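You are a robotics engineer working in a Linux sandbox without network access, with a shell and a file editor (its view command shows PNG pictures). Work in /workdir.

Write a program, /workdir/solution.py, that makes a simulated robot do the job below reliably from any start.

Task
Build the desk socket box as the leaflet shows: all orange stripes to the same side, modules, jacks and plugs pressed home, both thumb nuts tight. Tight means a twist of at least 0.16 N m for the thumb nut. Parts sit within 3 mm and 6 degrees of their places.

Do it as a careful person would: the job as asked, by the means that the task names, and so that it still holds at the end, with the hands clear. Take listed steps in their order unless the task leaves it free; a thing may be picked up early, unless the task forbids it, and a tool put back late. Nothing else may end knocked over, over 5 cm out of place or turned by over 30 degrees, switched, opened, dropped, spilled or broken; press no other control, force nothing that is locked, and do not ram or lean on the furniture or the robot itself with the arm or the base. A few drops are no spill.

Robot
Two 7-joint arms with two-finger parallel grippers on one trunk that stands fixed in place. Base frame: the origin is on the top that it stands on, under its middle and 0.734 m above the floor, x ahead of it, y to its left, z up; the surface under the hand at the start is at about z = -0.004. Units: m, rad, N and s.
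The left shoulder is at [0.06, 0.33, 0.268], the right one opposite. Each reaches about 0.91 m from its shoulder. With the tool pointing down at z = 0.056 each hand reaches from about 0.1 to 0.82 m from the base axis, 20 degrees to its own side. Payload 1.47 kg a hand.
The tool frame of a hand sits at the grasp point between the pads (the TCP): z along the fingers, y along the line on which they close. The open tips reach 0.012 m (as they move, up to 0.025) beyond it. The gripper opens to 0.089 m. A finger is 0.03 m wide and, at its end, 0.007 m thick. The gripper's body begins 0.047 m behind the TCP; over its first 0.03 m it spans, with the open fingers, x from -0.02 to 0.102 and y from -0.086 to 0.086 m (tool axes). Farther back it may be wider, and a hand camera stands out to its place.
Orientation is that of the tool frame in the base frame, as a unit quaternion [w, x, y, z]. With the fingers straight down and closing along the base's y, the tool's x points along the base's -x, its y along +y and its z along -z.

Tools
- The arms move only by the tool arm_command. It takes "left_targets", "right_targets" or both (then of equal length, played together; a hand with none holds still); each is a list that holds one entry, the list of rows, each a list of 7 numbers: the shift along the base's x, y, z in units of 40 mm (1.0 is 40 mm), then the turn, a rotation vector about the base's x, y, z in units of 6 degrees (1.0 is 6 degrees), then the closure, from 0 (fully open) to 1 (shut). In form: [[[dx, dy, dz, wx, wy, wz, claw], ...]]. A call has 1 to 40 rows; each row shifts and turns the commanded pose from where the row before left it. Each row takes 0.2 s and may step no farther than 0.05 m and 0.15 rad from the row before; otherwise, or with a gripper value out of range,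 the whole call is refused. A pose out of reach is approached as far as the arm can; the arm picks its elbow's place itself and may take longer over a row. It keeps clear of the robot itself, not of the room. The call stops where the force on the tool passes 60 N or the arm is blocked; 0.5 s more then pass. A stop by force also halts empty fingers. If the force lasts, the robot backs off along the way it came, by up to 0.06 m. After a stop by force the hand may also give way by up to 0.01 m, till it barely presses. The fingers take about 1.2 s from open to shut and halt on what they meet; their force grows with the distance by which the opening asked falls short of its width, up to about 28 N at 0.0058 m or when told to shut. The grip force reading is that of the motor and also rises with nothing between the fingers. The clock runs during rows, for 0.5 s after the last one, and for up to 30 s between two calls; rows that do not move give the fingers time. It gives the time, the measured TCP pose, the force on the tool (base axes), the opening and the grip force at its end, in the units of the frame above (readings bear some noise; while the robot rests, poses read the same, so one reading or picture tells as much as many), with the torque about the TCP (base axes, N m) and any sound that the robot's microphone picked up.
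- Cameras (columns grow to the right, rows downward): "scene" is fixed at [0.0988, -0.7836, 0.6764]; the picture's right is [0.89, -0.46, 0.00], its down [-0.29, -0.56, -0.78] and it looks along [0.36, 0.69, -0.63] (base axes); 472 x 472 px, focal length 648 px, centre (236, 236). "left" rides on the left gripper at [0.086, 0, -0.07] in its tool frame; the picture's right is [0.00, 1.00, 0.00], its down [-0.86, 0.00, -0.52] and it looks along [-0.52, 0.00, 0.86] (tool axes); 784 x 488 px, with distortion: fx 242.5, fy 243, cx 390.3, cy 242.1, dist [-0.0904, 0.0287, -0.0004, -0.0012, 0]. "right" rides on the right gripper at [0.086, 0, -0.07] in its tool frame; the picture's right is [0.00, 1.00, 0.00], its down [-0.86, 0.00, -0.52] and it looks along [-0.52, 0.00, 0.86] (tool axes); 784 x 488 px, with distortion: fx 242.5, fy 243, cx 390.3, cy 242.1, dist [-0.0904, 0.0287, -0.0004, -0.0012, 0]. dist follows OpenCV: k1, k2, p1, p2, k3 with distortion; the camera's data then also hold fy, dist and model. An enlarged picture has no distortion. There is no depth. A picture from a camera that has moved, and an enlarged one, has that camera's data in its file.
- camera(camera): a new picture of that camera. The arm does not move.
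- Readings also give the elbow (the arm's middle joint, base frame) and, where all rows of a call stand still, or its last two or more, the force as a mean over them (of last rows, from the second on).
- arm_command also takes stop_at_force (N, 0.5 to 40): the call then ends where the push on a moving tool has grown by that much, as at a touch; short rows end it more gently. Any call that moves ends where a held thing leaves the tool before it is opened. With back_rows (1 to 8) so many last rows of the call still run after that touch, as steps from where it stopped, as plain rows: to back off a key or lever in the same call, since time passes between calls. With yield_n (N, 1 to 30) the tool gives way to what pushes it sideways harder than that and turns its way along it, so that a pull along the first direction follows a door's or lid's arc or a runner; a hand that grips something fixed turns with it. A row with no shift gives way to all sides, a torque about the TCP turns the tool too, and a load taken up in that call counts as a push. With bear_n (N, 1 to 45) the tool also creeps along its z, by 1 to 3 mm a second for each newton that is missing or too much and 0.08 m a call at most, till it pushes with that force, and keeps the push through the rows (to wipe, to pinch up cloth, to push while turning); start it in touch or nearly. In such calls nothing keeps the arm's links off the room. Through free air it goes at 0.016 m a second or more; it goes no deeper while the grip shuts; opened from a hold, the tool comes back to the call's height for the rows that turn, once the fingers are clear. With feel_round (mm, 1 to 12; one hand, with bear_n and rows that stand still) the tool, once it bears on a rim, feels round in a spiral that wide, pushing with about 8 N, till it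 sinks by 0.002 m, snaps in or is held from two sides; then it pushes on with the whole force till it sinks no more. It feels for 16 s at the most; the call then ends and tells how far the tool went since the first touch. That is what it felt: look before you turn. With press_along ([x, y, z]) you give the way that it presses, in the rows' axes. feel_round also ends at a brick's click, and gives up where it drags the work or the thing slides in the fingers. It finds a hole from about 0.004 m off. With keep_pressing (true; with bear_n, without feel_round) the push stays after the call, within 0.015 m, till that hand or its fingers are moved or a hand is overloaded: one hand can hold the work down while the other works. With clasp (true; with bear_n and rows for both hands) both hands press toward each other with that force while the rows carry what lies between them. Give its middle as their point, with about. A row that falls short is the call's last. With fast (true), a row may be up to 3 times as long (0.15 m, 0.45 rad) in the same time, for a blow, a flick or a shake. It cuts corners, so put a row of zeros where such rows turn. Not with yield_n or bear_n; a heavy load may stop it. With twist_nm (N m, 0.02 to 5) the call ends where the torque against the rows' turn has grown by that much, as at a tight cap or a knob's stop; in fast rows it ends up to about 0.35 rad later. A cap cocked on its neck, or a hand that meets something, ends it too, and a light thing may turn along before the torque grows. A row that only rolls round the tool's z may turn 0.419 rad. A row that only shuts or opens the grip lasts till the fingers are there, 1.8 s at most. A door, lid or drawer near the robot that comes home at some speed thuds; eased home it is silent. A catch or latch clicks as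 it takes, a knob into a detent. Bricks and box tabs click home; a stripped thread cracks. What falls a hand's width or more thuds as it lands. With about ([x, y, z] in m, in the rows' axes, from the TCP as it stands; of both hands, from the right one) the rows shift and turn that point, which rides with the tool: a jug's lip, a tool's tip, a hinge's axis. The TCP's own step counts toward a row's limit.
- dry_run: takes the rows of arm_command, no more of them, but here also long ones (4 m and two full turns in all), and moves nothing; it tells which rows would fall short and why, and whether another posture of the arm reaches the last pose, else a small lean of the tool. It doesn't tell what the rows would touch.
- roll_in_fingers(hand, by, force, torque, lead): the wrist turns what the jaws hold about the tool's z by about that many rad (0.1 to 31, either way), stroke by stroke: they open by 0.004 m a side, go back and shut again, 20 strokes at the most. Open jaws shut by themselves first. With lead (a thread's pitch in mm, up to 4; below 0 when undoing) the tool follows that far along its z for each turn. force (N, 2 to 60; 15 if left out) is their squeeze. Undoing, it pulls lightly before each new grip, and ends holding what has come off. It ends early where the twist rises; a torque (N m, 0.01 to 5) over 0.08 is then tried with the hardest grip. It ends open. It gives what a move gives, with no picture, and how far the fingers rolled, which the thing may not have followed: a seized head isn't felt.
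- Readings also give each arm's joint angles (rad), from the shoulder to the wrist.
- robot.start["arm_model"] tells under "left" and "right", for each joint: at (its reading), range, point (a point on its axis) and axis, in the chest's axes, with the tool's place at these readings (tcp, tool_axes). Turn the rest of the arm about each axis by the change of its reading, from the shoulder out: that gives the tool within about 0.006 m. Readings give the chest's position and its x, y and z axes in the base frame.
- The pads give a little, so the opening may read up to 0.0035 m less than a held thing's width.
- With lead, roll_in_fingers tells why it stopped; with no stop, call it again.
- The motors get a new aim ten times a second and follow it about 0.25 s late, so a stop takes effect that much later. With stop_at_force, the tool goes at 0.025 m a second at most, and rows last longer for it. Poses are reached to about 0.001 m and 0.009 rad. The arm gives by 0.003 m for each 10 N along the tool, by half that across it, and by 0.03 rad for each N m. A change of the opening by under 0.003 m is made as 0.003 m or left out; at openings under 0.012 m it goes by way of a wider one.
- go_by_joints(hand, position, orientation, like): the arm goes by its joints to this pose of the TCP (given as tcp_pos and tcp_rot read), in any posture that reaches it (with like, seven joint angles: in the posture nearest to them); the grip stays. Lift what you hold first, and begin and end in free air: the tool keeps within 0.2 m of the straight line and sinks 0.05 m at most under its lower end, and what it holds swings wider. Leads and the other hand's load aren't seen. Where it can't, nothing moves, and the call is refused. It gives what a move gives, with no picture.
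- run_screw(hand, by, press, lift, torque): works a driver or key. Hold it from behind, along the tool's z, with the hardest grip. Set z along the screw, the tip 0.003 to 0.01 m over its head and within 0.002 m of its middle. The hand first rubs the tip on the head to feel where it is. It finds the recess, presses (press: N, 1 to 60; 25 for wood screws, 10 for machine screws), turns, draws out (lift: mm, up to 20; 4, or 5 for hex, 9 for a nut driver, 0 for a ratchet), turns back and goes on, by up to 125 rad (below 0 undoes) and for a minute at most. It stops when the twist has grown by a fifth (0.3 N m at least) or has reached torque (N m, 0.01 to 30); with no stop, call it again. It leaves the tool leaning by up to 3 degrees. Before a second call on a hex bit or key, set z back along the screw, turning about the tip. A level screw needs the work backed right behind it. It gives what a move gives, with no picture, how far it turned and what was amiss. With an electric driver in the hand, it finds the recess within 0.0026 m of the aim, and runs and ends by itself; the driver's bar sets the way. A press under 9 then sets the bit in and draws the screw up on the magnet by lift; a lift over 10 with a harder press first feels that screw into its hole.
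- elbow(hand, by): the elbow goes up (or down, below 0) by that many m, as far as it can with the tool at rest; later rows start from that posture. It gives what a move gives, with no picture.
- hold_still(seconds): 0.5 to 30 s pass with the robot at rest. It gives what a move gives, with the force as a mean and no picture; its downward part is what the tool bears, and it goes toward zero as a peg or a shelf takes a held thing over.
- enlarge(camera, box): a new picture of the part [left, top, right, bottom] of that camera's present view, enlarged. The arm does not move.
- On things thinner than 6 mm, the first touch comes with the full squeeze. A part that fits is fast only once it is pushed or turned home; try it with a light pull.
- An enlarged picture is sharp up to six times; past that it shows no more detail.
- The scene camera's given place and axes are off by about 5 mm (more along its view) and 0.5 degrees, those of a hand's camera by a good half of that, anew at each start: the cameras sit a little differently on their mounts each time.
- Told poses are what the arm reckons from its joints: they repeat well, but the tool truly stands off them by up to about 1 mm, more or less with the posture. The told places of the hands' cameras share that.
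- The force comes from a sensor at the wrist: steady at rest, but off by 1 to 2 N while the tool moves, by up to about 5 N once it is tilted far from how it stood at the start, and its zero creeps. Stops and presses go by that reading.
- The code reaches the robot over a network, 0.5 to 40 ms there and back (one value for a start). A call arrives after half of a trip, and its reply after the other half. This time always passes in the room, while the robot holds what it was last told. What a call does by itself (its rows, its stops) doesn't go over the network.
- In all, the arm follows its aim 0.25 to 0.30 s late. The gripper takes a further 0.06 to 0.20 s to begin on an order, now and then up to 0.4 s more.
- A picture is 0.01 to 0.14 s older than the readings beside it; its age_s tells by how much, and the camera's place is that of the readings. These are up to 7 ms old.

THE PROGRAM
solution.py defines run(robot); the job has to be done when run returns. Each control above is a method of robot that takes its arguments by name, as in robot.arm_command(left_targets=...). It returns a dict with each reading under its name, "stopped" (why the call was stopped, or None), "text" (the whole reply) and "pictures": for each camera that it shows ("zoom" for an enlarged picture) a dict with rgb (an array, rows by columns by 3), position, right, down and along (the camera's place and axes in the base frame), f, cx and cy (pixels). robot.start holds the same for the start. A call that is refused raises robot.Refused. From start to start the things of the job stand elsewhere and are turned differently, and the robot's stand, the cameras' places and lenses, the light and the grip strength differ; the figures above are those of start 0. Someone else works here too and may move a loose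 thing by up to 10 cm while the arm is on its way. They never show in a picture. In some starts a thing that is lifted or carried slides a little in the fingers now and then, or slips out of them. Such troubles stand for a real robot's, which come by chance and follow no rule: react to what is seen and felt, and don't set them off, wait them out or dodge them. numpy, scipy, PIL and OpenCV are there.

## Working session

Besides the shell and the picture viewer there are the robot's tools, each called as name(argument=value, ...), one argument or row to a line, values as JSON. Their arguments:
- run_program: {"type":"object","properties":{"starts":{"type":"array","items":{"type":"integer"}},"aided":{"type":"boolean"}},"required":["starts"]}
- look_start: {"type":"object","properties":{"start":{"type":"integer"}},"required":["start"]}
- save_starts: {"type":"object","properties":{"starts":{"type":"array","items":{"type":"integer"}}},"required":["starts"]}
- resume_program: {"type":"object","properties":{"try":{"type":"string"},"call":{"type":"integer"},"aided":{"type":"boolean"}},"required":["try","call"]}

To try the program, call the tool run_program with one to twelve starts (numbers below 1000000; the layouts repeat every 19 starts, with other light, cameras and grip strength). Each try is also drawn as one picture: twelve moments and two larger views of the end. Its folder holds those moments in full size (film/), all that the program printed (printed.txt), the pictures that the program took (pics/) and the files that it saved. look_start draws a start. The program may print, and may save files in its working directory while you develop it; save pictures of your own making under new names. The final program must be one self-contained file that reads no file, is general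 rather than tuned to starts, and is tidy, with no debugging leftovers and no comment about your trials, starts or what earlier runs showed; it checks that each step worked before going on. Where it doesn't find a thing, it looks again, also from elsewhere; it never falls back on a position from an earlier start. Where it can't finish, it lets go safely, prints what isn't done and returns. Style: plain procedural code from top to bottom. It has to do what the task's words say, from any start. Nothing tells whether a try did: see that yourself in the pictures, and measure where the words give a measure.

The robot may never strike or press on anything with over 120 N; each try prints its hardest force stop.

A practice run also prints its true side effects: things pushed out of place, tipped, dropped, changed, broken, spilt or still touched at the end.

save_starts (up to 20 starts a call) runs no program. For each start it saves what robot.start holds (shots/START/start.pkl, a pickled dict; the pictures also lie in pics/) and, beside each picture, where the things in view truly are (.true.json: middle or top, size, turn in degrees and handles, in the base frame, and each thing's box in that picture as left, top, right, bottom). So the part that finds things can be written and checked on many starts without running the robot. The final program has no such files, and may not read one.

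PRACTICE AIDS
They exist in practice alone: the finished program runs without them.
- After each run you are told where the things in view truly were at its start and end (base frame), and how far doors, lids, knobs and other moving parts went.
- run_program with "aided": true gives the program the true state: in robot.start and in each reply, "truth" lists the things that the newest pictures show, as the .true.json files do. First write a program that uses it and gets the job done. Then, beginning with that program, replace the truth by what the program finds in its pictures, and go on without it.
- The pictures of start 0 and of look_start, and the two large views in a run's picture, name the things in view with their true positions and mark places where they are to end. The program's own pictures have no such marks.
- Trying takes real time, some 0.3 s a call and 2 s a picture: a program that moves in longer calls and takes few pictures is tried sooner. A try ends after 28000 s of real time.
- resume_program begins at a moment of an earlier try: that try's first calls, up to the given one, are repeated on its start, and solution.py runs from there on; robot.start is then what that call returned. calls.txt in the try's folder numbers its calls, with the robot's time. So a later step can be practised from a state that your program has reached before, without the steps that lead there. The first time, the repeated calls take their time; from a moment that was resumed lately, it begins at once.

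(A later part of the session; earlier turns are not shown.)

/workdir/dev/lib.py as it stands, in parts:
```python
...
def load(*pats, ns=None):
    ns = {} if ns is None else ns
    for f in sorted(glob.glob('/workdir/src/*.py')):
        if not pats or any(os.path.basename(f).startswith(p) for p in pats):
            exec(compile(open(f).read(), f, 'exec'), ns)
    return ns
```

```bash
cd /workdir && cat src/50_motion.py src/55_look.py
```

```text
# ---------------------------------------------------------------- moving

DOWN = np.diag([-1.0, 1.0, -1.0])


class Setback(Exception):
    """A step didn't go as planned."""


def note(cell, reply):
    """Takes over the readings of a reply."""
    for arm in cell.arms:
        read = {key[len(arm.hand) + 1:]: np.array(value) for key, value in reply.items() if key.startswith(arm.hand + "_")}
        arm.tool = pose(Rotation.from_quat(np.roll(read["tcp_rot"], -1)).as_matrix(), read["tcp_pos"])
        arm.q, arm.force, arm.moment, arm.width = read["joint angles"], read["force"], read["moment"], float(read["gripper_width"])
    log(reply)  # dev
    return reply


def rows_through(start, poses, opening, stride):
    """Rows for straight lines through the poses, in steps of at most stride."""
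    rows = []
    for a, b in zip([start, *poses], poses):
        shift, spin = b[:3, 3] - a[:3, 3], turn_between(a, b)
        count = int(max(np.linalg.norm(shift) / stride, np.linalg.norm(spin) / 0.145)) + 1
        rows += [[*(shift / count / 0.04), *(spin / count / (6 * DEG)), claw_for(opening)]] * count
    return [[float(v) for v in row] for row in rows]


def claw_for(opening):
    return float(np.clip(1 - opening / WIDEST, 0, 1))


def command(cell, arm, rows, **options):
    for first in range(0, len(rows), 40):
        reply = note(cell, cell.robot.arm_command(**{arm.hand + "_targets": [rows[first:first + 40]]}, **options))
        if reply["stopped"]:
            break
    return reply


def stay(cell, arm, count, **options):
    return command(cell, arm, [[0.0] * 6 + [claw_for(arm.opening)]] * count, **options)


def set_opening(cell, arm, opening):
    if abs(opening - arm.opening) > 1e-4:
        arm.opening = opening
        stay(cell, arm, 1)


def glide(cell, arm, *poses, stride=0.045, **options):
    return command(cell, arm, rows_through(arm.tool, poses, arm.opening, stride), **options)


def off_by(a, b):
    """A distance between two poses, in which a radian counts as ten centimetres."""
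    return np.linalg.norm(a[:3, 3] - b[:3, 3]) + 0.1 * np.linalg.norm(turn_between(a, b))


def line(a, b, count):
    """Poses on the straight way from a to b."""
    spin = turn_between(a, b)
    return np.array([pose(turn(spin * s) @ a[:3, :3], a[:3, 3] * (1 - s) + b[:3, 3] * s) for s in np.linspace(0, 1, count)])


def keeps_clear(arm, tools, q, boxes, opening):
    """Whether the arm and its load stay off everything on a way; near its ends, as far off as they are there."""
    gap = np.minimum(np.min([hand_gaps(tools, w, boxes) for w in {arm.width, opening}], 0), arm_gaps(arm, q, boxes))
    if arm.held:
        gap = np.minimum(gap, load_gaps(tools, arm.held.shape, arm.in_hand, boxes))
    gone = 0.1 * np.cumsum([0] + [off_by(a, b) for a, b in zip(tools, tools[1:])])
    return (gap >= np.minimum(0.016, np.minimum(gap[0] + gone, gap[-1] + gone[-1] - gone) - 2 * MM)).all()


def ways(cell, arm, target, q, opening):
    """Clear ways to the target, the lowest first: straight up, across by the joints from stop to stop, straight down."""
    boxes = obstacles(cell, arm)
    front = joints_for(arm, pose(DOWN, arm.shoulder * (1, 1, 0) + (0.28, -0.1 * arm.side, 0.2))[None])[0][0]
    front[6] = (arm.q[6] + q[6]) / 2
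    halfway = [(arm.q + q) / 2] if abs(q[0] + q[2] - arm.q[0] - arm.q[2]) > 1.1 else []
    low, high = sorted((arm.tool[2, 3], target[2, 3]))
    for via, level in itertools.product((halfway, [front]), (low, *(high + np.array([0, 0.02, 0.045, 0.08, 0.12, 0.17, 0.23, 0.3])))):
        joints = np.array([arm.q, *via, q])
        stops = np.array([arm.tool, *tools_at(arm, joints[1:-1]), target])
        stops[:, 2, 3] = np.maximum(stops[:, 2, 3], level)
        high_joints, slack = joints_for(arm, stops, joints)
        if slack[0] <= -1 or slack[1:].min() < 0.03:
            continue
        turns = [np.linspace(a, b, int(np.abs(b - a).max() / 0.04) + 2) for a, b in zip(high_joints, high_joints[1:])]
        across = np.vstack(turns)
        tools = np.vstack([line(arm.tool, stops[0], 8), tools_at(arm, across), line(stops[-1], target, 8)])
        angles = np.vstack([np.linspace(arm.q, high_joints[0], 8), across, np.linspace(high_joints[-1], q, 8)])
        if keeps_clear(arm, tools, angles, boxes, opening):
            yield stops, high_joints


def by_joints(cell, arm, target, q):
    quaternion = np.roll(Rotation.from_matrix(target[:3, :3]).as_quat(), 1)
    return note(cell, cell.robot.go_by_joints(hand=arm.hand, position=target[:3, 3].tolist(), orientation=quaternion.tolist(), like=q.tolist()))


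def arrived(arm, reply, target):
    if reply["stopped"] or off_by(arm.tool, target) > 6 * MM:
        raise Setback("the %s arm didn't arrive: %s" % (arm.hand, reply["stopped"]))


def travel(cell, arm, target, opening=None):
    """Takes the tool to a pose in free air, and then sets the opening of empty fingers."""
    q, slack = joints_for(arm, target[None])
    if slack[0] < 0:
        raise Setback("a pose is out of the %s arm's reach" % arm.hand)
    opening = arm.opening if opening is None else opening
    width = arm.width if arm.held else opening
    if np.abs(q[0] - arm.q).max() < 0.5 and keeps_clear(arm, line(arm.tool, target, 16), np.linspace(arm.q, q[0], 16), obstacles(cell, arm), width):
        arm.opening = opening
        return arrived(arm, glide(cell, arm, target), target)
    for _ in range(4):
        for stops, joints in ways(cell, arm, target, q[0], width):
            if stops[0][2, 3] > arm.tool[2, 3] + 4 * MM:
                arrived(arm, glide(cell, arm, stops[0]), stops[0])
            try:
                for stop, angles in zip(stops[1:], joints[1:]):
                    arrived(arm, by_joints(cell, arm, stop, angles), stop)
            except cell.robot.Refused as refusal:
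                log("refused", refusal)  # dev
                arrived(arm, glide(cell, arm, shifted(arm.tool, Z * 0.04)), arm.tool)
                break
            log("travel", arm.hand, len(stops), "level", stops[-1][2, 3], "planned", joints[-1], "off", np.abs(arm.q - joints[-1]).max())  # dev
            if off_by(stops[-1], target) > 1 * MM or opening != arm.opening:
                arm.opening = opening
                arrived(arm, glide(cell, arm, target), target)
            return
    raise Setback("found no clear way for the %s arm" % arm.hand)
# ---------------------------------------------------------------- the hand cameras

def enlarged(cell, arm, box):
    picture = cell.robot.enlarge(camera=arm.hand, box=[int(round(v)) for v in box])["pictures"]["zoom"]
    tool = camera_pose(picture) @ inverse(arm.told_camera)
    view = make_view(picture, tool @ arm.camera)
    view.update(arm=arm, tool=tool, width=arm.width)
    keep(cell, arm, picture, view)  # dev
    return view


def view_of(cell, arm, points):
    """An enlarged picture that shows these points, as far as the camera sees them."""
    lens = arm.lens
    seen = apply(inverse(arm.tool @ arm.camera), points)
    seen[:, 2] = np.maximum(seen[:, 2], 0.5 * np.linalg.norm(seen[:, :2], axis=1))
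    matrix = np.array([[lens["f"], 0, lens["cx"]], [0, lens["fy"], lens["cy"]], [0, 0, 1]], float)
    pixels = cv2.projectPoints(seen, np.zeros(3), np.zeros(3), matrix, np.array(lens["dist"], float))[0][:, 0]
    size = np.array(lens["rgb"].shape[1::-1])
    lo, hi = np.clip([pixels.min(0), pixels.max(0)], 0, size)
    half = size / 2 * np.clip(((hi - lo) / size).max(), 1 / 6, 0.75)
    middle = np.clip((lo + hi) / 2, half, size - half)
    return enlarged(cell, arm, [*(middle - half), *(middle + half)])


def finger_shape(opening):
    """The edges of the finger tips that a hand's own camera sees."""
    tip, dark, edges = tip_of(opening) / MM, contrast("black", "desk"), []
    for s in (-1, 1):
        y = s * opening / 2 / MM
        edges += [edge((-11, y - 0.1 * s, tip - 1.2), (11, y - 0.1 * s, tip - 1.2), -s * Y, Z, dark, 0, True),
                  edge((-14.1, y - 0.1 * s, tip - 4), (-14.1, y - 0.1 * s, tip - 34), -s * Y, -X, dark, 0, True),
                  edge((16, y + 7 * s, tip - 5), (16, y + 7 * s, tip - 18), X, s * Y, dark, 0, True),
                  edge((15.1, y + 2.6 * s, tip - 1), (15.1, y + 6.2 * s, tip - 1), X, Z, dark, 0, True, 3)]
    return dict(edges=edge_table(edges), boxes=[], spacing=2 * MM)


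def calibrate(cell, arm):
    """Finds how the camera truly sits on the hand, from pictures of the fingers; the share of their edges found."""
    views, shapes = [], []
    for opening in (0.027, 0.058, 0.085):
        set_opening(cell, arm, opening)
        shapes.append(finger_shape(arm.width))
        tips = box_at((0, 0, tip_of(arm.width) - 0.017), (0.022, arm.width / 2 + 0.013, 0.023))
        views.append(view_of(cell, arm, apply(arm.tool, corners(*tips))))
        views[-1].update(camera=arm.told_camera, screens=[])
    t, origin = np.eye(4), np.zeros(3)
    for span in ((5, 5, 5, 0, 0, 0), (2, 2, 2, 10, 10, 10)):
        t, _ = search_pose(views[1], shapes[1], t, origin, np.array(span) * MM, 2 * MM, 4000)
    t, share = polish_pose(views, shapes, t, origin, np.array([4, 4, 4, 8, 8, 8]) * MM, np.eye(4), 2 * MM, np.array([1, 0.7, 0.5, 0.3, 0.2]) * MM)
    arm.camera = inverse(t) @ arm.told_camera
    log("calibrated", arm.hand, t[:3, 3] / MM, turn_between(np.eye(4), t) / DEG, share)  # dev
    return share


def new_cell(robot):
    start = robot.start
    cell = Record(robot=robot, arms=[new_arm(start, hand) for hand in ("left", "right")], desk=-0.004,
                  housing=new_thing("housing", 0.3 * MM), leaflet=new_thing("leaflet", 0.015), stand=new_thing("stand", 2 * MM))
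    cell.parts = [new_thing(name, 2.5 * MM) for name in KINDS for _ in range(2 if name in ("end cap", "thumb nut") else 1)]
    cell.things = [cell.housing, cell.leaflet, cell.stand, *cell.parts]
    note(cell, start)
    for arm in cell.arms:
        arm.lens = start["pictures"][arm.hand]
        arm.camera = arm.told_camera = inverse(arm.tool) @ camera_pose(arm.lens)
    return cell


def strain(slack, gap):
    """What it costs to come near a joint's limit or an obstacle; without end beyond them."""
    cost = 3 * np.clip(1 - slack / 0.45, 0, None) ** 2 + 3 * np.clip(1 - gap / (8 * MM), 0, None) ** 2
    return np.where((slack > 0.06) & (gap > 0), cost, np.inf)


def effort(arm, q):
    return 0.15 * np.abs(q - arm.q).max(-1)


def vantages(cell, points, distance, arms):
    """Arms and tool poses for a look at these points from above, the best first."""
    middle, found = points.mean(0), []
    angles = list(itertools.product(np.arange(0, 360, 20) * DEG, np.array([(0, 13), (0, 30), (-25, 25), (-40, 30)]) * DEG))
    for arm in arms:
        axes = np.array([turn(Z * yaw) @ DOWN @ turn(Y * lean) for yaw, (lean, _) in angles])
        rays = np.array([r @ (-np.sin(off), 0, np.cos(off)) for r, (_, (_, off)) in zip(axes, angles)])
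        eyes = middle - distance * rays
        tools = np.array([pose(r, eye - r @ arm.camera[:3, 3]) for r, eye in zip(axes, eyes)])
        q, slack = joints_for(arm, tools)
        boxes = obstacles(cell, arm)
        gap = np.minimum(hand_gaps(tools, arm.width, boxes), arm_gaps(arm, q, boxes)) - 0.012
        cost = strain(slack, gap) + effort(arm, q) + np.array([abs(lean) + off for _, (lean, off) in angles])
        found += [(c, arm, tool) for c, tool in zip(cost, tools) if np.isfinite(c)]
    return [(arm, tool) for _, arm, tool in sorted(found, key=lambda f: f[0])]


def park(cell, arm):
    """Takes an arm out of the other's way."""
    spot = pose(turn(Z * -0.4 * arm.side) @ DOWN, (0.22, 0.63 * arm.side, 0.3))
    if np.linalg.norm(arm.tool[:3, 3] - spot[:3, 3]) > 0.02:
        axes = [turn(Z * yaw) @ DOWN for yaw in np.arange(0, 360, 30) * DEG]
        spots = np.array([pose(r, spot[:3, 3]) for r in axes])
        q, slack = joints_for(arm, spots)
        travel(cell, arm, spots[np.argmin(strain(slack, 1) + effort(arm, q))])


def other_of(cell, arm):
    return cell.arms[cell.arms[0] is arm]
```

```bash
cd /workdir && cat src/60_find.py; cat dev/build.py dev/devlog.py dev/e_survey.py dev/fake.py dev/data.py dev/d1.py dev/lib.py
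```

```text
# ---------------------------------------------------------------- finding things in a picture

HUES = dict(red=(3, 12), orange=(21, 10), wood=(35, 12), yellow=(45, 12), brass=(45, 14), green=(124, 35), blue=(224, 22), purple=(273, 24))
WORK_AREA = np.array([(-0.04, -0.82), (0.76, 0.82)])
RESTING = np.array([10 * MM, 10 * MM, 0.7 * MM, 0.7 * DEG, 0.7 * DEG, 20 * DEG])  # how free a pose on the desk is


def ramp(value, zero, one):
    return np.clip((value - zero) / (one - zero), 0, 1)


def screen_off(cell, view, *ignore):
    """Tells the view what may hide things in it."""
    arm = view["arm"]
    solid = obstacles(cell, arm, ignore, with_desk=False)
    view["screens"] = [(view["tool"], hand_screens(view["width"]))]
    view["screens"] += [(t, (box + np.array([[-1], [1]]) * 0.8 * margin * (margin > 0.02))[None]) for t, box, margin in solid]
    if arm.held and not any(arm.held is thing for thing in ignore):
        view["screens"].append((view["tool"] @ arm.in_hand, arm.held.shape["boxes"]))


def open_desk(cell, view, grow):
    """At a quarter of the picture's size: where it shows nothing that is known."""
    rows, columns = view["levels"][2].shape[:2]
    pixels = 4.0 * np.stack(np.meshgrid(np.arange(columns), np.arange(rows)), -1).reshape(-1, 2)
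    points, eye = onto_level(view, pixels, cell.desk), view["camera"][:3, 3]
    free = ((points[:, :2] > WORK_AREA[0]) & (points[:, :2] < WORK_AREA[1])).all(1)
    for t, boxes in view["screens"]:
        seen = project(view, apply(t, corners(boxes[:, 0].min(0) - grow, boxes[:, 1].max(0) + grow)))
        near = free & (pixels > seen.min(0) - 8).all(1) & (pixels < seen.max(0) + 8).all(1)
        free[near] = ~hidden(points[near], eye, t, boxes, grow)
    return free.reshape(rows, columns)


def judge_paints(cell, view):
    """Adds to the view, for each paint, how much each pixel looks like it."""
    screen_off(cell, view)
    small = view["levels"][2]
    plain = open_desk(cell, view, 2 * MM) & (small.min(2) > 0.8 * small.max(2))
    hue, tint, light = cv2.split(cv2.cvtColor(view["levels"][0] / 255, cv2.COLOR_RGB2HSV))
    light = light * 255 / np.median(small.max(2)[plain] if plain.sum() > 300 else small.max(2))
    like = {paint: np.exp(-(((hue - at + 180) % 360 - 180) / width) ** 2) * ramp(tint, 0.15, 0.33) for paint, (at, width) in HUES.items()}
    like["desk"] = like["steel"] = dull = ramp(tint, 0.36, 0.2)
    like["hole"] = ramp(light, 0.85, 0.55)
    like["black"] = like["hole"] * ramp(tint * light, 0.25, 0.15)
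    like["white"] = dull * ramp(light, 0.95, 1.35)
    like["grey"] = dull * ramp(light, 0.35, 0.6) * ramp(light, 1.7, 1.35)
    view["like"] = np.array([like[paint] for paint in PAINT], np.float32)


def likeness(view, paints, pixels):
    at = np.clip(np.rint(pixels).astype(int), 0, view["size"] - 1)
    return view["like"][paints, at[..., 1], at[..., 0]]


def facing(view, points, normals):
    """How much of each bit of surface the camera sees; faces in the light count most."""
    return np.maximum((unit(view["camera"][:3, 3] - points) * normals).sum(-1), 0) * (0.6 + 0.4 * normals[..., 2])


def in_sight(view, shape, t):
    """The share of a shape's near side that is in the picture and unhidden, and how well its paints agree there."""
    skin = shape["skin"]
    points = apply(t, skin["points"])
    weight = skin["areas"] * facing(view, points, skin["normals"] @ t[:3, :3].T)
    weight *= ~hidden(points, view["camera"][:3, 3], t, shape["boxes"], -0.4 * MM)
    seen = weight * visible_points(view, shape, t, points)
    if not seen.any():
        return 0.0, 0.0
    area = np.bincount(skin["paints"], seen)
    agreed = np.bincount(skin["paints"], seen * likeness(view, skin["paints"], project(view, points)))
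    return seen.sum() / weight.sum(), (agreed / np.sqrt(area + 1e-12)).sum() / np.sqrt(area).sum()


def rated_fit(view, shape, guess, span, sigma=RESTING):
    """A shape's fitted pose and its rating from 0 to 1, by edges and paints."""
    t, share = fit_pose(view, shape, guess, span, sigma)
    sight, agreement = in_sight(view, shape, t)
    return share * agreement * min(1, sight / 0.7), t


def long_guesses(view, paint, level, reach, side):
    """Poses of a long thing whose edge at y = side, from -reach to reach, is a straight border of this paint."""
    mask = cv2.morphologyEx((view["like"][list(PAINT).index(paint)] > 0.5).astype(np.uint8), cv2.MORPH_CLOSE, np.ones((3, 3)))
    for contour in cv2.findContours(mask, cv2.RETR_EXTERNAL, cv2.CHAIN_APPROX_SIMPLE)[0]:
        ring = onto_level(view, cv2.approxPolyDP(contour, 3, True)[:, 0].astype(float), level)
        for a, b in zip(ring, np.roll(ring, -1, 0)):
            if 0.08 < np.linalg.norm(b - a) < 2.2 * reach:
                along = unit(b - a)
                axes = np.column_stack([along, np.cross(Z, along), Z])
                for end, s in ((a, -1), (b, 1)):
                    if visible_points(view, dict(boxes=[]), None, end + s * 0.015 * along[None])[0]:
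                        yield pose(axes, end - axes @ (s * reach, side, 0))


def find_long(cell, view, thing):
    """Looks for the housing, the stand or the leaflet."""
    paint, height, reach, side, lean = dict(housing=("orange", DECK * MM, 0.145, -0.029, 0), stand=("wood", 0.027, 0.095, -0.025, 0),
                                            leaflet=("white", 0.002, 0.212, 0, 25 * DEG))[thing.name]
    screen_off(cell, view, thing)
    lift = 1 * MM if cell.housing.pose is not None else 12 * MM
    span, sigma = (10 * MM, 10 * MM, lift, 0, 0, 2.5 * DEG), (0.02, 0.02, lift, 0.003, 0.003, 0.1)
    best = 0.0, None
    for guess in long_guesses(view, paint, cell.desk + height, reach, side):
        guess = shifted(guess, -Z * height) @ pose(turn(-X * lean))
        if in_sight(view, thing.shape, guess)[1] > 0.4 and (not lean or guess[0, 1] > 0.5 and guess[0, 3] > 0.3):
            t, share = fit_pose(view, thing.shape, guess, span, sigma)
            sight, agreement = in_sight(view, thing.shape, t)
            best = max(best, (share * agreement * min(1, sight / (0.08 if lean else 0.4)), t), key=lambda found: found[0])
    log("  long", thing.name, best[0])  # dev
    if best[0] > max(0.4, thing.rating):
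        thing.rating, thing.pose = best


def spots_of(cell, view, free, paint):
    """Places on the desk where the unexplained part of the picture shows a blob of this paint."""
    like = cv2.resize(view["like"][list(PAINT).index(paint)], free.shape[::-1], interpolation=cv2.INTER_AREA) * free
    middle = onto_level(view, view["size"][None] / 2, cell.desk)
    scale = view["f"] / 4 / apply(inverse(view["camera"]), middle)[0, 2]
    blurred = cv2.GaussianBlur(like, (0, 0), scale * (8 * MM if paint in ("black", "white") else 5 * MM))
    size = 2 * int(scale * 0.012) + 3
    rows, columns = np.nonzero((blurred == cv2.dilate(blurred, np.ones((size, size)))) & (blurred > 0.3))
    order = np.argsort(-blurred[rows, columns])[:12]
    return 4.0 * np.column_stack([columns, rows])[order]


def rough_poses(cell, view, shape, rests, pixel):
    """The few resting poses near a pixel in which a shape's paints fit the picture best."""
    skin, found = shape["skin"], []
    spins = np.array([pose(turn(Z * yaw)) for yaw in np.arange(0, 360, 15) * DEG])
    reach = 0.4 * (shape["hi"] - shape["lo"]).max()
    steps = grid((-reach, -reach, 0), (reach, reach, 0), reach / 4.5)
    for rest in rests:
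        height = apply(rest, shape["middle"])[2]
        spot = onto_level(view, pixel[None], cell.desk + height)[0]
        poses = spins @ rest
        poses[:, :3, 3] = spot - poses[:, :3, :3] @ shape["middle"]
        points = spread_over(poses, skin["points"])
        weight = skin["areas"] * facing(view, points, np.einsum("nij,bj->nbi", poses[:, :3, :3], skin["normals"]))
        used = weight.any(0)
        moves = project(view, spot + steps) - project(view, spot)
        like = likeness(view, skin["paints"][used], project(view, points[:, used])[:, None] + moves[None, :, None])
        scores = np.einsum("nsb,nb->ns", like - 0.5, weight[:, used])
        best, step = scores.max(1), scores.argmax(1)
        peaks = (best >= np.roll(best, 1)) & (best > np.roll(best, -1)) | (best == best.max())
        found += [(best[n], shifted(poses[n], steps[step[n]])) for n in np.nonzero(peaks & (best > 0.15 * weight.sum(1)))[0]]
    found.sort(key=lambda guess: -guess[0])
    return [t for score, t in found if score > 0.8 * found[0][0]][:4]


def identify(cell, view, pixel, names):
    """The best rated of these kinds of part at a pixel: rating, name and pose."""
    best, span = (0.0, None, None), (5 * MM, 5 * MM, 0, 0, 0, 10 * DEG)
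    for usual in (True, False):
        for name in names:
            shape = SHAPES[name]
            rests = [t for t in shape["rests"] if (t[2, :3] @ KINDS[name].lies > 0.9) == usual]
            for guess in rough_poses(cell, view, shape, rests, pixel):
                rating, t = rated_fit(view, shape, guess, span)
                rating *= 1 if usual else 0.85
                if rating > best[0]:
                    best = rating, name, t
        if best[0] > 0.55:
            break
    return best


def centre_of(thing):
    return apply(thing.pose, thing.shape["middle"])


def find_parts(cell, view):
    """Checks the loose parts that should be in the view, and puts a name to whatever else lies there."""
    loose, checked = [p for p in cell.parts if not p.seated and p is not view["arm"].held], []
    for part in loose:
        screen_off(cell, view, part)
        if part.pose is not None and in_sight(view, part.shape, part.pose)[0] > 0.85:
            rating, t = rated_fit(view, part.shape, part.pose, (5 * MM, 5 * MM, 0, 0, 0, 8 * DEG))
            log("  check", part.name, rating)  # dev
            part.last_seen, part.pose = centre_of(part), t if rating > SURE else None
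            checked += [part] * (part.pose is not None)
    for paint in ("blue", "white", "red", "green", "purple", "yellow", "black"):
        screen_off(cell, view)
        for pixel in spots_of(cell, view, open_desk(cell, view, 2 * MM), paint):
            screen_off(cell, view)
            waiting = [p for p in loose if paint in KINDS[p.name].paints and not any(p is c for c in checked)]
            if not waiting or not visible_points(view, dict(boxes=[]), None, onto_level(view, pixel[None], cell.desk + 3 * MM))[0]:
                continue
            rating, name, t = identify(cell, view, pixel, sorted({p.name for p in waiting}))
            log("  blob", paint, pixel, name, rating)  # dev
            if rating > SURE:
                part = min((p for p in waiting if p.name == name), key=lambda p: -1 if p.pose is None else p.rating)
                if part.pose is None or rating > min(part.rating, 0.55):
                    part.pose, part.rating = t, rating
                    checked.append(part)


def take_in(cell, view):
    """Learns what it can from a picture of the desk."""
    judge_paints(cell, view)
    for thing in (cell.housing, cell.leaflet, cell.stand):
        if thing.rating < 0.6:
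            find_long(cell, view, thing)
            if thing is cell.housing and thing.pose is not None:
                cell.desk = thing.pose[2, 3]
    if cell.housing.pose is not None:
        find_parts(cell, view)
"""build.py [experiment.py] -> dev build with logging; build.py final -> tidy solution.py"""
import glob, sys
final = sys.argv[1:] == ["final"]
parts = [open(f).read().rstrip("\n") for f in sorted(glob.glob("/workdir/src/*.py"))]
if final:
    parts = ["\n".join(l for l in p.split("\n") if not l.endswith("# dev")) for p in parts]
else:
    parts.insert(1, open("/workdir/dev/devlog.py").read())
    parts += [open(f).read() for f in sys.argv[1:]]
open("/workdir/solution.py", "w").write("\n\n\n".join(parts) + "\n")
import os, pickle, time, traceback
np.set_printoptions(suppress=True, precision=3, linewidth=200)
DEV = dict(n=0, t=0.0, views=[], truth={}, out=None)
def log(*a):
    if DEV["out"] is None: DEV["out"] = open("log.txt", "a", buffering=1)
    if len(a) == 1 and isinstance(a[0], dict):
        r = a[0]; DEV["t"] = r["time"]; DEV["reply"] = r; DEV["n"] += 1
        for t in r.get("truth") or []: DEV["truth"][(t["name"], tuple(t["centre"]))] = t
        skip = ("time", "left_", "right_", "chest", "left joints", "right joints", "truth", "arm_model")
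        extra = [l for l in r["text"].split("\n") if l.strip() and not l.startswith(skip)]
        if extra and DEV["n"] > 1: print("%6.1f   >>" % DEV["t"], " | ".join(extra)[:500], file=DEV["out"])
        return
    print("%6.1f" % DEV["t"], *[round(float(v), 4) if isinstance(v, (float, np.floating)) else v for v in a], file=DEV["out"])
def keep(cell, arm, picture, view):
    n = len(DEV["views"]); view["n"] = n
    DEV["views"].append(n)
    meta = dict(hand=arm.hand, t=DEV["t"], width=arm.width, q=arm.q, tool=view["tool"], camera=view["camera"], told=arm.told_camera, desk=cell.desk,
                picture={k: v for k, v in picture.items() if k != "rgb"}, things=[(t.name, t.pose) for t in cell.things])
    os.makedirs("z", exist_ok=True); cv2.imwrite("z/%03d.jpg" % (n + 1), np.asarray(picture["rgb"])[..., ::-1], [cv2.IMWRITE_JPEG_QUALITY, 96, cv2.IMWRITE_JPEG_SAMPLING_FACTOR, cv2.IMWRITE_JPEG_SAMPLING_FACTOR_444])
    with open("views.pkl", "ab") as f: pickle.dump(meta, f)
    log("  picture", n + 1, arm.hand)
def run(robot):
    cell = new_cell(robot); log(robot.start)
    wall = Record(name="wall", pose=pose(turn(Y * 0.45), (0.49, 0, 0)), shape=dict(boxes=[box_at((0.1, 0, 0.13), (0.1, 0.45, 0.17))]), margin=0.005)
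    low = Record(name="low", pose=np.eye(4), shape=dict(boxes=[box_at((0.3, 0, 0), (0.5, 0.8, 0.07))]), margin=0.005)
    cell.things = [wall, low]
    def attempt(f, *a):
        try: return f(*a)
        except (Setback, robot.Refused): log(traceback.format_exc())
    for arm in cell.arms: attempt(park, cell, arm)
    for arm in cell.arms:
        for n, (x, y) in enumerate(((0.3, 0.58), (0.45, 0.3), (0.22, 0.15), (0.42, 0.0))):
            pts = corners((x - 0.17, y * arm.side - 0.17, 0), (x + 0.17, y * arm.side + 0.17, 0))
            v = vantages(cell, pts, 0.42, [arm])
            if not v: log("no vantage"); continue
            attempt(travel, cell, arm, v[0][1])
            if n == 0: calibrate(cell, arm)
            enlarged(cell, arm, [150, 0, 634, 301])
            note(cell, robot.hold_still(seconds=0.5))
        if arm.hand == "left":
            attempt(travel, cell, arm, pose(turn(Z * 0.3) @ DOWN @ turn(-Y * 0.75), (0.3, 0.05, 0.3)))
            enlarged(cell, arm, [170, 0, 614, 276])
        attempt(park, cell, arm)
    pickle.dump(DEV["truth"], open("truth.pkl", "wb"))
"""Kinematic stand-in for the robot: catches coding slips before a real try."""
import sys, pickle, os, numpy as np
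ns={}; exec(compile(open('/workdir/solution.py').read(),'solution.py','exec'),ns); globals().update({k:v for k,v in ns.items() if k[0]!='_'})
class Fake:
    class Refused(Exception): pass
    def __init__(s,n):
        s.start=pickle.load(open(f'/workdir/shots/{n}/start.pkl','rb')); s.c=Record(arms=[new_arm(s.start,h) for h in('left','right')]); note(s.c,s.start); s.t=0
        s.K={a.hand:inverse(a.tool)@camera_pose(s.start['pictures'][a.hand]) for a in s.c.arms}
    def reply(s):
        r=dict(stopped=None,text='',time=s.t)
        for a in s.c.arms:
            h=a.hand; r.update({h+'_tcp_pos':a.tool[:3,3],h+'_tcp_rot':np.roll(Rotation.from_matrix(a.tool[:3,:3]).as_quat(),1),h+'_force':[0,0,0],h+'_moment':[0,0,0],h+'_gripper_width':a.width,h+'_joint angles':a.q})
        return r
    def arm_command(s,**k):
        for a in s.c.arms:
            for r in k.get(a.hand+'_targets',[[]])[0]:
                r=np.array(r); assert np.linalg.norm(r[:3])*.04<=.05 and np.linalg.norm(r[3:6])*6*DEG<=.15
                a.tool=pose(turn(r[3:6]*6*DEG)@a.tool[:3,:3],a.tool[:3,3]+r[:3]*.04); a.width=WIDEST*(1-r[6]); s.t+=.2
            a.q=joints_for(a,a.tool[None],a.q)[0][0]
        return s.reply()
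    def go_by_joints(s,hand,position,orientation,like):
        a=[a for a in s.c.arms if a.hand==hand][0]; a.tool=pose(Rotation.from_quat(np.roll(orientation,-1)).as_matrix(),position); s.t+=.8+1.1*np.abs(a.q-like).max(); a.q=np.array(like); return s.reply()
    def hold_still(s,seconds): return s.reply()
    def enlarge(s,camera,box):
        a=[a for a in s.c.arms if a.hand==camera][0]; c=a.tool@s.K[camera]; k=784/(box[2]-box[0])
        return dict(pictures=dict(zoom=dict(rgb=np.full((488,784,3),100,np.uint8),position=c[:3,3],right=c[:3,0],down=c[:3,1],along=c[:3,2],f=242*k,cx=(390-box[0])*k,cy=(242-box[1])*k)))
os.makedirs('/tmp/fake',exist_ok=True); os.chdir('/tmp/fake'); os.system('rm -f log.txt views.pkl')
for n in sys.argv[1:]: log('START',n); run(Fake(int(n)))
import sys; sys.path.insert(0,'/workdir/dev')
import lib, pickle, time, glob, os; lib.load(ns=globals())
np.set_printoptions(suppress=True,precision=3,linewidth=200)
def log(*a): pass
def metas(run):
    out=[]
    with open(run+'/views.pkl','rb') as f:
        while True:
            try: out.append(pickle.load(f))
            except EOFError: return out
def get_view(run,n,M=None):
    m=(M or metas(run))[n-1]; v=make_view(dict(m['picture'],rgb=cv2.imread('%s/z/%03d.jpg'%(run,n))[...,::-1]),m['camera'])
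    v.update(tool=m['tool'],screens=[(m['tool'],hand_screens(m['width']))],meta=m); return v
def image(v,gain=None):
    im=v['levels'][0][...,::-1]; return np.clip(im*(gain or 125/np.median(im)),0,255).astype(np.uint8).copy()
def draw(view,shape,t,im=None,col=(0,255,0),r=3):
    if im is None: im=image(view)
    for p in edge_samples(view,shape,t,t[:3,3],shape['spacing']/2)['pixels']: cv2.circle(im,tuple(np.rint(p*4).astype(int)),r,col,-1,cv2.LINE_AA,2)
    return im
def sheet(ims,n,k=1,out='/workdir/v/a.png'):
    ims=[cv2.resize(i,None,fx=k,fy=k,interpolation=cv2.INTER_AREA) for i in ims]
    while len(ims)%n: ims.append(ims[0]*0)
    cv2.imwrite(out,np.vstack([np.hstack(ims[i:i+n]) for i in range(0,len(ims),n)]))
def offline_cell(start):
    st=pickle.load(open(f'/workdir/shots/{start%19}/start.pkl','rb')); c=new_cell(Record(start=st))
    for a in c.arms: a.q=np.array([-1.08,-0.474,0,2.284,0,1.332,0]); a.tool=tools_at(a,a.q[None])[0]
    return c
def attach(c,v):
    m=v['meta']; a=[a for a in c.arms if a.hand==m['hand']][0]
    for o in c.arms: o.q=np.array([-1.08,-0.474,0,2.284,0,1.332,0]); o.tool=tools_at(o,o.q[None])[0]
    a.q=m['q']; a.tool=m['tool']; a.width=m['width']; v.update(arm=a,width=m['width']); return v
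exec(open('/workdir/dev/data.py').read())
verbose=os.environ.get('V')
def log(*a):
    if verbose and not isinstance(a[0],dict): print(*[round(float(v),2) if isinstance(v,(float,np.floating)) else v for v in a])
for s in map(int,sys.argv[1:]):
    run=f'runs/012_start{s}'; M=metas(run); c=offline_cell(s); T=list(pickle.load(open(run+'/truth.pkl','rb')).values()); ims=[]; t0=time.time()
    for n in (15,7,6,14,5,13,4,12):
        v=attach(c,get_view(run,n,M)); log('view',n); take_in(c,v); im=image(v); v['screens']=[]
        for p in c.things:
            if p.pose is not None: draw(v,p.shape,p.pose,im,r=2)
        ims.append(im)
    out=[]
    for p in c.things:
        if p.pose is None: out.append('%s MISSING'%p.name); continue
        x=centre_of(p); t=min(T,key=lambda t:np.linalg.norm(x[:2]-t['centre'][:2])); d=np.linalg.norm(x[:2]-t['centre'][:2])
        dy=abs(wrap(np.arctan2(p.pose[1,0],p.pose[0,0])-t['yaw']*DEG))/DEG if t['tilt']<5 and 'nut' not in p.name and 'light' not in p.name else 0
        ok=p.name.split()[-1] in t['name'] and d<.003 and dy<4
        out.append('%.2f'%p.rating if ok or p.name in('leaflet','stand') else '[%s %.2f ?%s %.0fmm %.0fdeg]'%(p.name,p.rating,t['name'],d/MM,dy))
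    print(s,'%.0fs'%(time.time()-t0),'desk %.1f'%(c.desk/MM),T[0]['foot_top_z'][0],' '.join(out))
    sheet(ims[:6],2,.9)
import glob, os
def load(*pats, ns=None):
    ns = {} if ns is None else ns
    for f in sorted(glob.glob('/workdir/src/*.py')):
        if not pats or any(os.path.basename(f).startswith(p) for p in pats):
            exec(compile(open(f).read(), f, 'exec'), ns)
    return ns
```

View /workdir/start0/pics/000_scene.png

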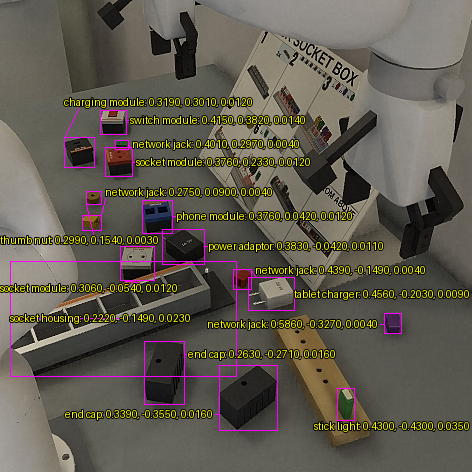

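```bash
cd /workdir && ls runs v 2>/dev/null | head -80; ls runs/012_start0 runs/012_start0/z
```

```text
runs:
002_start1
003_start0
004_start12
005_start2
006_start2
007_start2
008_start2
009_start2
009_start3
009_start4
009_start5
010_start14
010_start8
010_start9
011_start0
011_start3
012_start0
012_start10
012_start11
012_start14
012_start3
012_start5

v:
a.png
ov0.png
ov1.png
runs/012_start0:
calls.txt
film
film.png
log.txt
pics
printed.txt
solution.py
truth.pkl
views.pkl
z

runs/012_start0/z:
001.jpg
002.jpg
003.jpg
004.jpg
005.jpg
006.jpg
007.jpg
008.jpg
009.jpg
010.jpg
011.jpg
012.jpg
013.jpg
014.jpg
015.jpg
```

View /workdir/runs/012_start0/z/008.jpg

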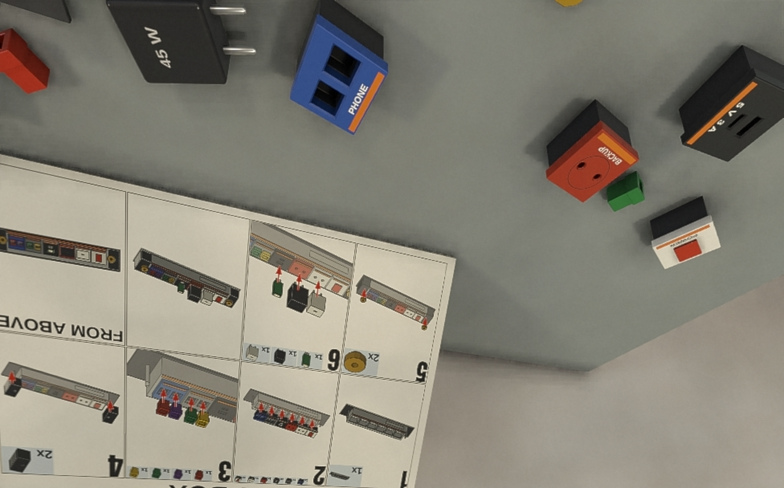

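```bash
cd /workdir && ls shots/0 shots/0/pics; python3 - <<'E'
import json,glob,numpy as np
P=[]
for s in range(19):
    seen={}
    for f in glob.glob(f'shots/{s}/**/*.true.json',recursive=True):
        d=json.load(open(f)); L=d if isinstance(d,list) else d.get('things',d)
        for t in L: seen[(t['name'],tuple(t['centre']))]=t
    if s==0: print(list(seen.values())[0])
    h=[t for t in seen.values() if 'housing' in t['name']]
    print(s,len(seen),h and (h[0]['centre'],h[0]['yaw']), [ (t['centre'][:2],t['yaw']) for t in seen.values() if 'light' in t['name']])
    P+=[t['centre'] for t in seen.values()]
P=np.array(P); print(P.min(0),P.max(0)); print(np.percentile(P[:,0],[1,5,50,95,99]),np.percentile(P[:,1],[1,5,50,95,99]))
E
```

```text
shots/0:
pics
start.pkl

shots/0/pics:
000_left.json
000_left.png
000_left.true.json
000_right.json
000_right.png
000_right.true.json
000_scene.json
000_scene.png
000_scene.true.json
{'name': 'socket housing', 'centre': [0.222, -0.149, 0.023], 'size': [0.372, 0.076, 0.054], 'yaw': -180.0, 'tilt': 0, 'foot_top_z': [-0.004, 0.05], 'box': [-50, -110, 218, 143]}
0 16 ([0.222, -0.149, 0.023], -180.0) [([0.43, -0.43], -98.0)]
1 16 ([0.335, -0.025, 0.026], -101.0) [([0.384, -0.334], -92.0)]
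2 16 ([0.328, -0.137, 0.018], -91.0) [([0.503, -0.487], -66.0)]
3 16 ([0.325, 0.111, 0.021], -103.0) [([0.347, -0.208], -106.0)]
4 16 ([0.362, 0.027, 0.025], -100.0) [([0.405, -0.364], -102.0)]
5 16 ([0.283, -0.27, 0.023], -104.0) [([0.318, -0.57], -114.0)]
6 16 ([0.296, -0.101, 0.02], 83.0) [([0.394, -0.423], -100.0)]
7 16 ([0.265, -0.114, 0.019], -96.0) [([0.322, -0.494], -105.0)]
8 16 ([0.305, -0.117, 0.025], -79.0) [([0.493, -0.488], -80.0)]
9 16 ([0.279, -0.079, 0.02], -89.0) [([0.403, -0.433], -99.0)]
10 16 ([0.34, -0.217, 0.022], 89.0) [([0.439, -0.569], -92.0)]
11 16 ([0.305, -0.181, 0.025], 94.0) [([0.439, -0.534], -85.0)]
12 16 ([0.285, -0.006, 0.025], -73.0) [([0.467, -0.333], -76.0)]
13 16 ([0.321, -0.001, 0.023], -85.0) [([0.463, -0.36], -80.0)]
14 16 ([0.191, -0.153, 0.02], -99.0) [([0.405, -0.523], -83.0)]
15 16 ([0.354, -0.03, 0.021], 102.0) [([0.489, -0.381], -83.0)]
16 16 ([0.315, -0.078, 0.026], -75.0) [([0.493, -0.405], -77.0)]
17 16 ([0.299, 0.056, 0.019], -102.0) [([0.315, -0.302], -104.0)]
18 16 ([0.357, -0.16, 0.022], -87.0) [([0.501, -0.466], -83.0)]
[ 0.065 -0.698  0.   ] [0.662 0.688 0.038]
[0.08903 0.13315 0.347   0.5391  0.62804] [-0.65304 -0.52725 -0.0075   0.3937   0.49394]
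```

```bash
cd /workdir && python3 -m cProfile -s cumtime dev/d1.py 0 2>&1 | head -60 | cut -c1-220
```

```text
0 66s desk -3.0 -0.004 0.85 0.67 0.87 0.84 0.83 0.86 0.59 0.83 0.80 0.79 0.60 0.70 [red jack 0.73 ?network jack 3mm 0deg] 0.98 [end cap 0.78 ?end cap 1mm 180deg] 0.71 0.72 0.83 [adaptor 0.59 ?end cap 13mm 121deg] stick l
         18389168 function calls (18362816 primitive calls) in 67.444 seconds

   Ordered by: cumulative time

   ncalls  tottime  percall  cumtime  percall filename:lineno(function)
    859/1    0.030    0.000   67.446   67.446 {built-in method builtins.exec}
        1    0.005    0.005   67.446   67.446 d1.py:1(<module>)
        8    0.001    0.000   65.711    8.214 60_find.py:198(take_in)
        8    0.014    0.002   64.480    8.060 60_find.py:172(find_parts)
      156    0.047    0.000   57.432    0.368 60_find.py:151(identify)
     1268    0.008    0.000   43.409    0.034 60_find.py:75(rated_fit)
     1275    0.040    0.000   37.692    0.030 30_fit.py:164(fit_pose)
     7246    0.848    0.000   34.161    0.005 30_fit.py:53(visible_points)
   452406   11.290    0.000   33.727    0.000 30_fit.py:41(hidden)
     5643    1.044    0.000   30.706    0.005 30_fit.py:64(edge_samples)
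     1275    0.492    0.000   25.903    0.020 30_fit.py:136(polish_pose)
      740    5.576    0.008   15.897    0.021 60_find.py:127(rough_poses)
  2011695   15.214    0.000   15.214    0.000 {method 'reduce' of 'numpy.ufunc' objects}
     1678    1.858    0.001   11.711    0.007 30_fit.py:106(search_pose)
     3357    2.682    0.001    6.521    0.002 60_find.py:51(likeness)
     1385    0.050    0.000    6.434    0.005 60_find.py:61(in_sight)
  1424659    5.478    0.000    5.478    0.000 10_geometry.py:41(apply)
   470126    0.211    0.000    4.933    0.000 {method 'max' of 'numpy.ndarray' objects}
   461808    0.187    0.000    4.786    0.000 {method 'min' of 'numpy.ndarray' objects}
   470144    0.117    0.000    4.722    0.000 _methods.py:41(_amax)
   461826    0.105    0.000    4.599    0.000 _methods.py:45(_amin)
   499839    1.702    0.000    4.394    0.000 _linalg.py:2623(norm)
       64    1.002    0.016    4.348    0.068 60_find.py:22(open_desk)
    47896    0.057    0.000    3.568    0.000 fromnumeric.py:51(_wrapfunc)
    16630    0.049    0.000    3.471    0.000 fromnumeric.py:2241(clip)
    16630    3.315    0.000    3.359    0.000 _methods.py:98(_clip)
    11127    0.013    0.000    3.333    0.000 {method 'clip' of 'numpy.ndarray' objects}
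   487859    1.685    0.000    3.327    0.000 10_geometry.py:27(inverse)
    26542    0.016    0.000    2.705    0.000 {method 'all' of 'numpy.ndarray' objects}
    34192    0.011    0.000    2.704    0.000 _methods.py:66(_all)
     6412    0.008    0.000    2.441    0.000 einsumfunc.py:1057(einsum)
     6412    2.432    0.000    2.432    0.000 {built-in method numpy._core._multiarray_umath.c_einsum}
       80    0.004    0.000    2.272    0.028 __init__.py:1(<module>)
     3825    0.201    0.000    1.824    0.000 30_fit.py:123(edge_offsets)
     5503    0.470    0.000    1.824    0.000 30_fit.py:92(edge_strength)
   515290    0.626    0.000    1.778    0.000 10_geometry.py:21(pose)
        1    0.000    0.000    1.245    1.245 <string>:1(<module>)
        1    0.001    0.001    1.241    1.241 lib.py:2(load)
   530274    0.845    0.000    1.194    0.000 _twodim_base_impl.py:176(eye)
     2008    0.054    0.000    1.064    0.001 45_clear.py:77(spread_over)
    823/5    0.004    0.000    1.027    0.205 <frozen importlib._bootstrap>:1349(_find_and_load)
    794/5    0.003    0.000    1.027    0.205 <frozen importlib._bootstrap>:1304(_find_and_load_unlocked)
    766/6    0.002    0.000    1.026    0.171 <frozen importlib._bootstrap>:911(_load_unlocked)
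    624/6    0.002    0.000    1.026    0.171 <frozen importlib._bootstrap_external>:1017(exec_module)
  1895/12    0.005    0.000    1.025    0.085 <frozen importlib._bootstrap>:480(_call_with_frames_removed)
        1    0.000    0.000    1.023    1.023 00_head.py:1(<module>)
   465216    0.223    0.000    0.953    0.000 {method 'any' of 'numpy.ndarray' objects}
    35395    0.398    0.000    0.918    0.000 30_fit.py:22(project)
        8    0.228    0.028    0.882    0.110 60_find.py:35(judge_paints)
     3825    0.329    0.000    0.819    0.000 10_geometry.py:16(turn_between)
    11919    0.260    0.000    0.792    0.000 numeric.py:1556(cross)
   475787    0.125    0.000    0.751    0.000 _methods.py:57(_any)
     5527    0.031    0.000    0.743    0.000 _function_base_impl.py:3857(_ureduce)
     5503    0.047    0.000    0.705    0.000 {built-in method builtins.sum}
```

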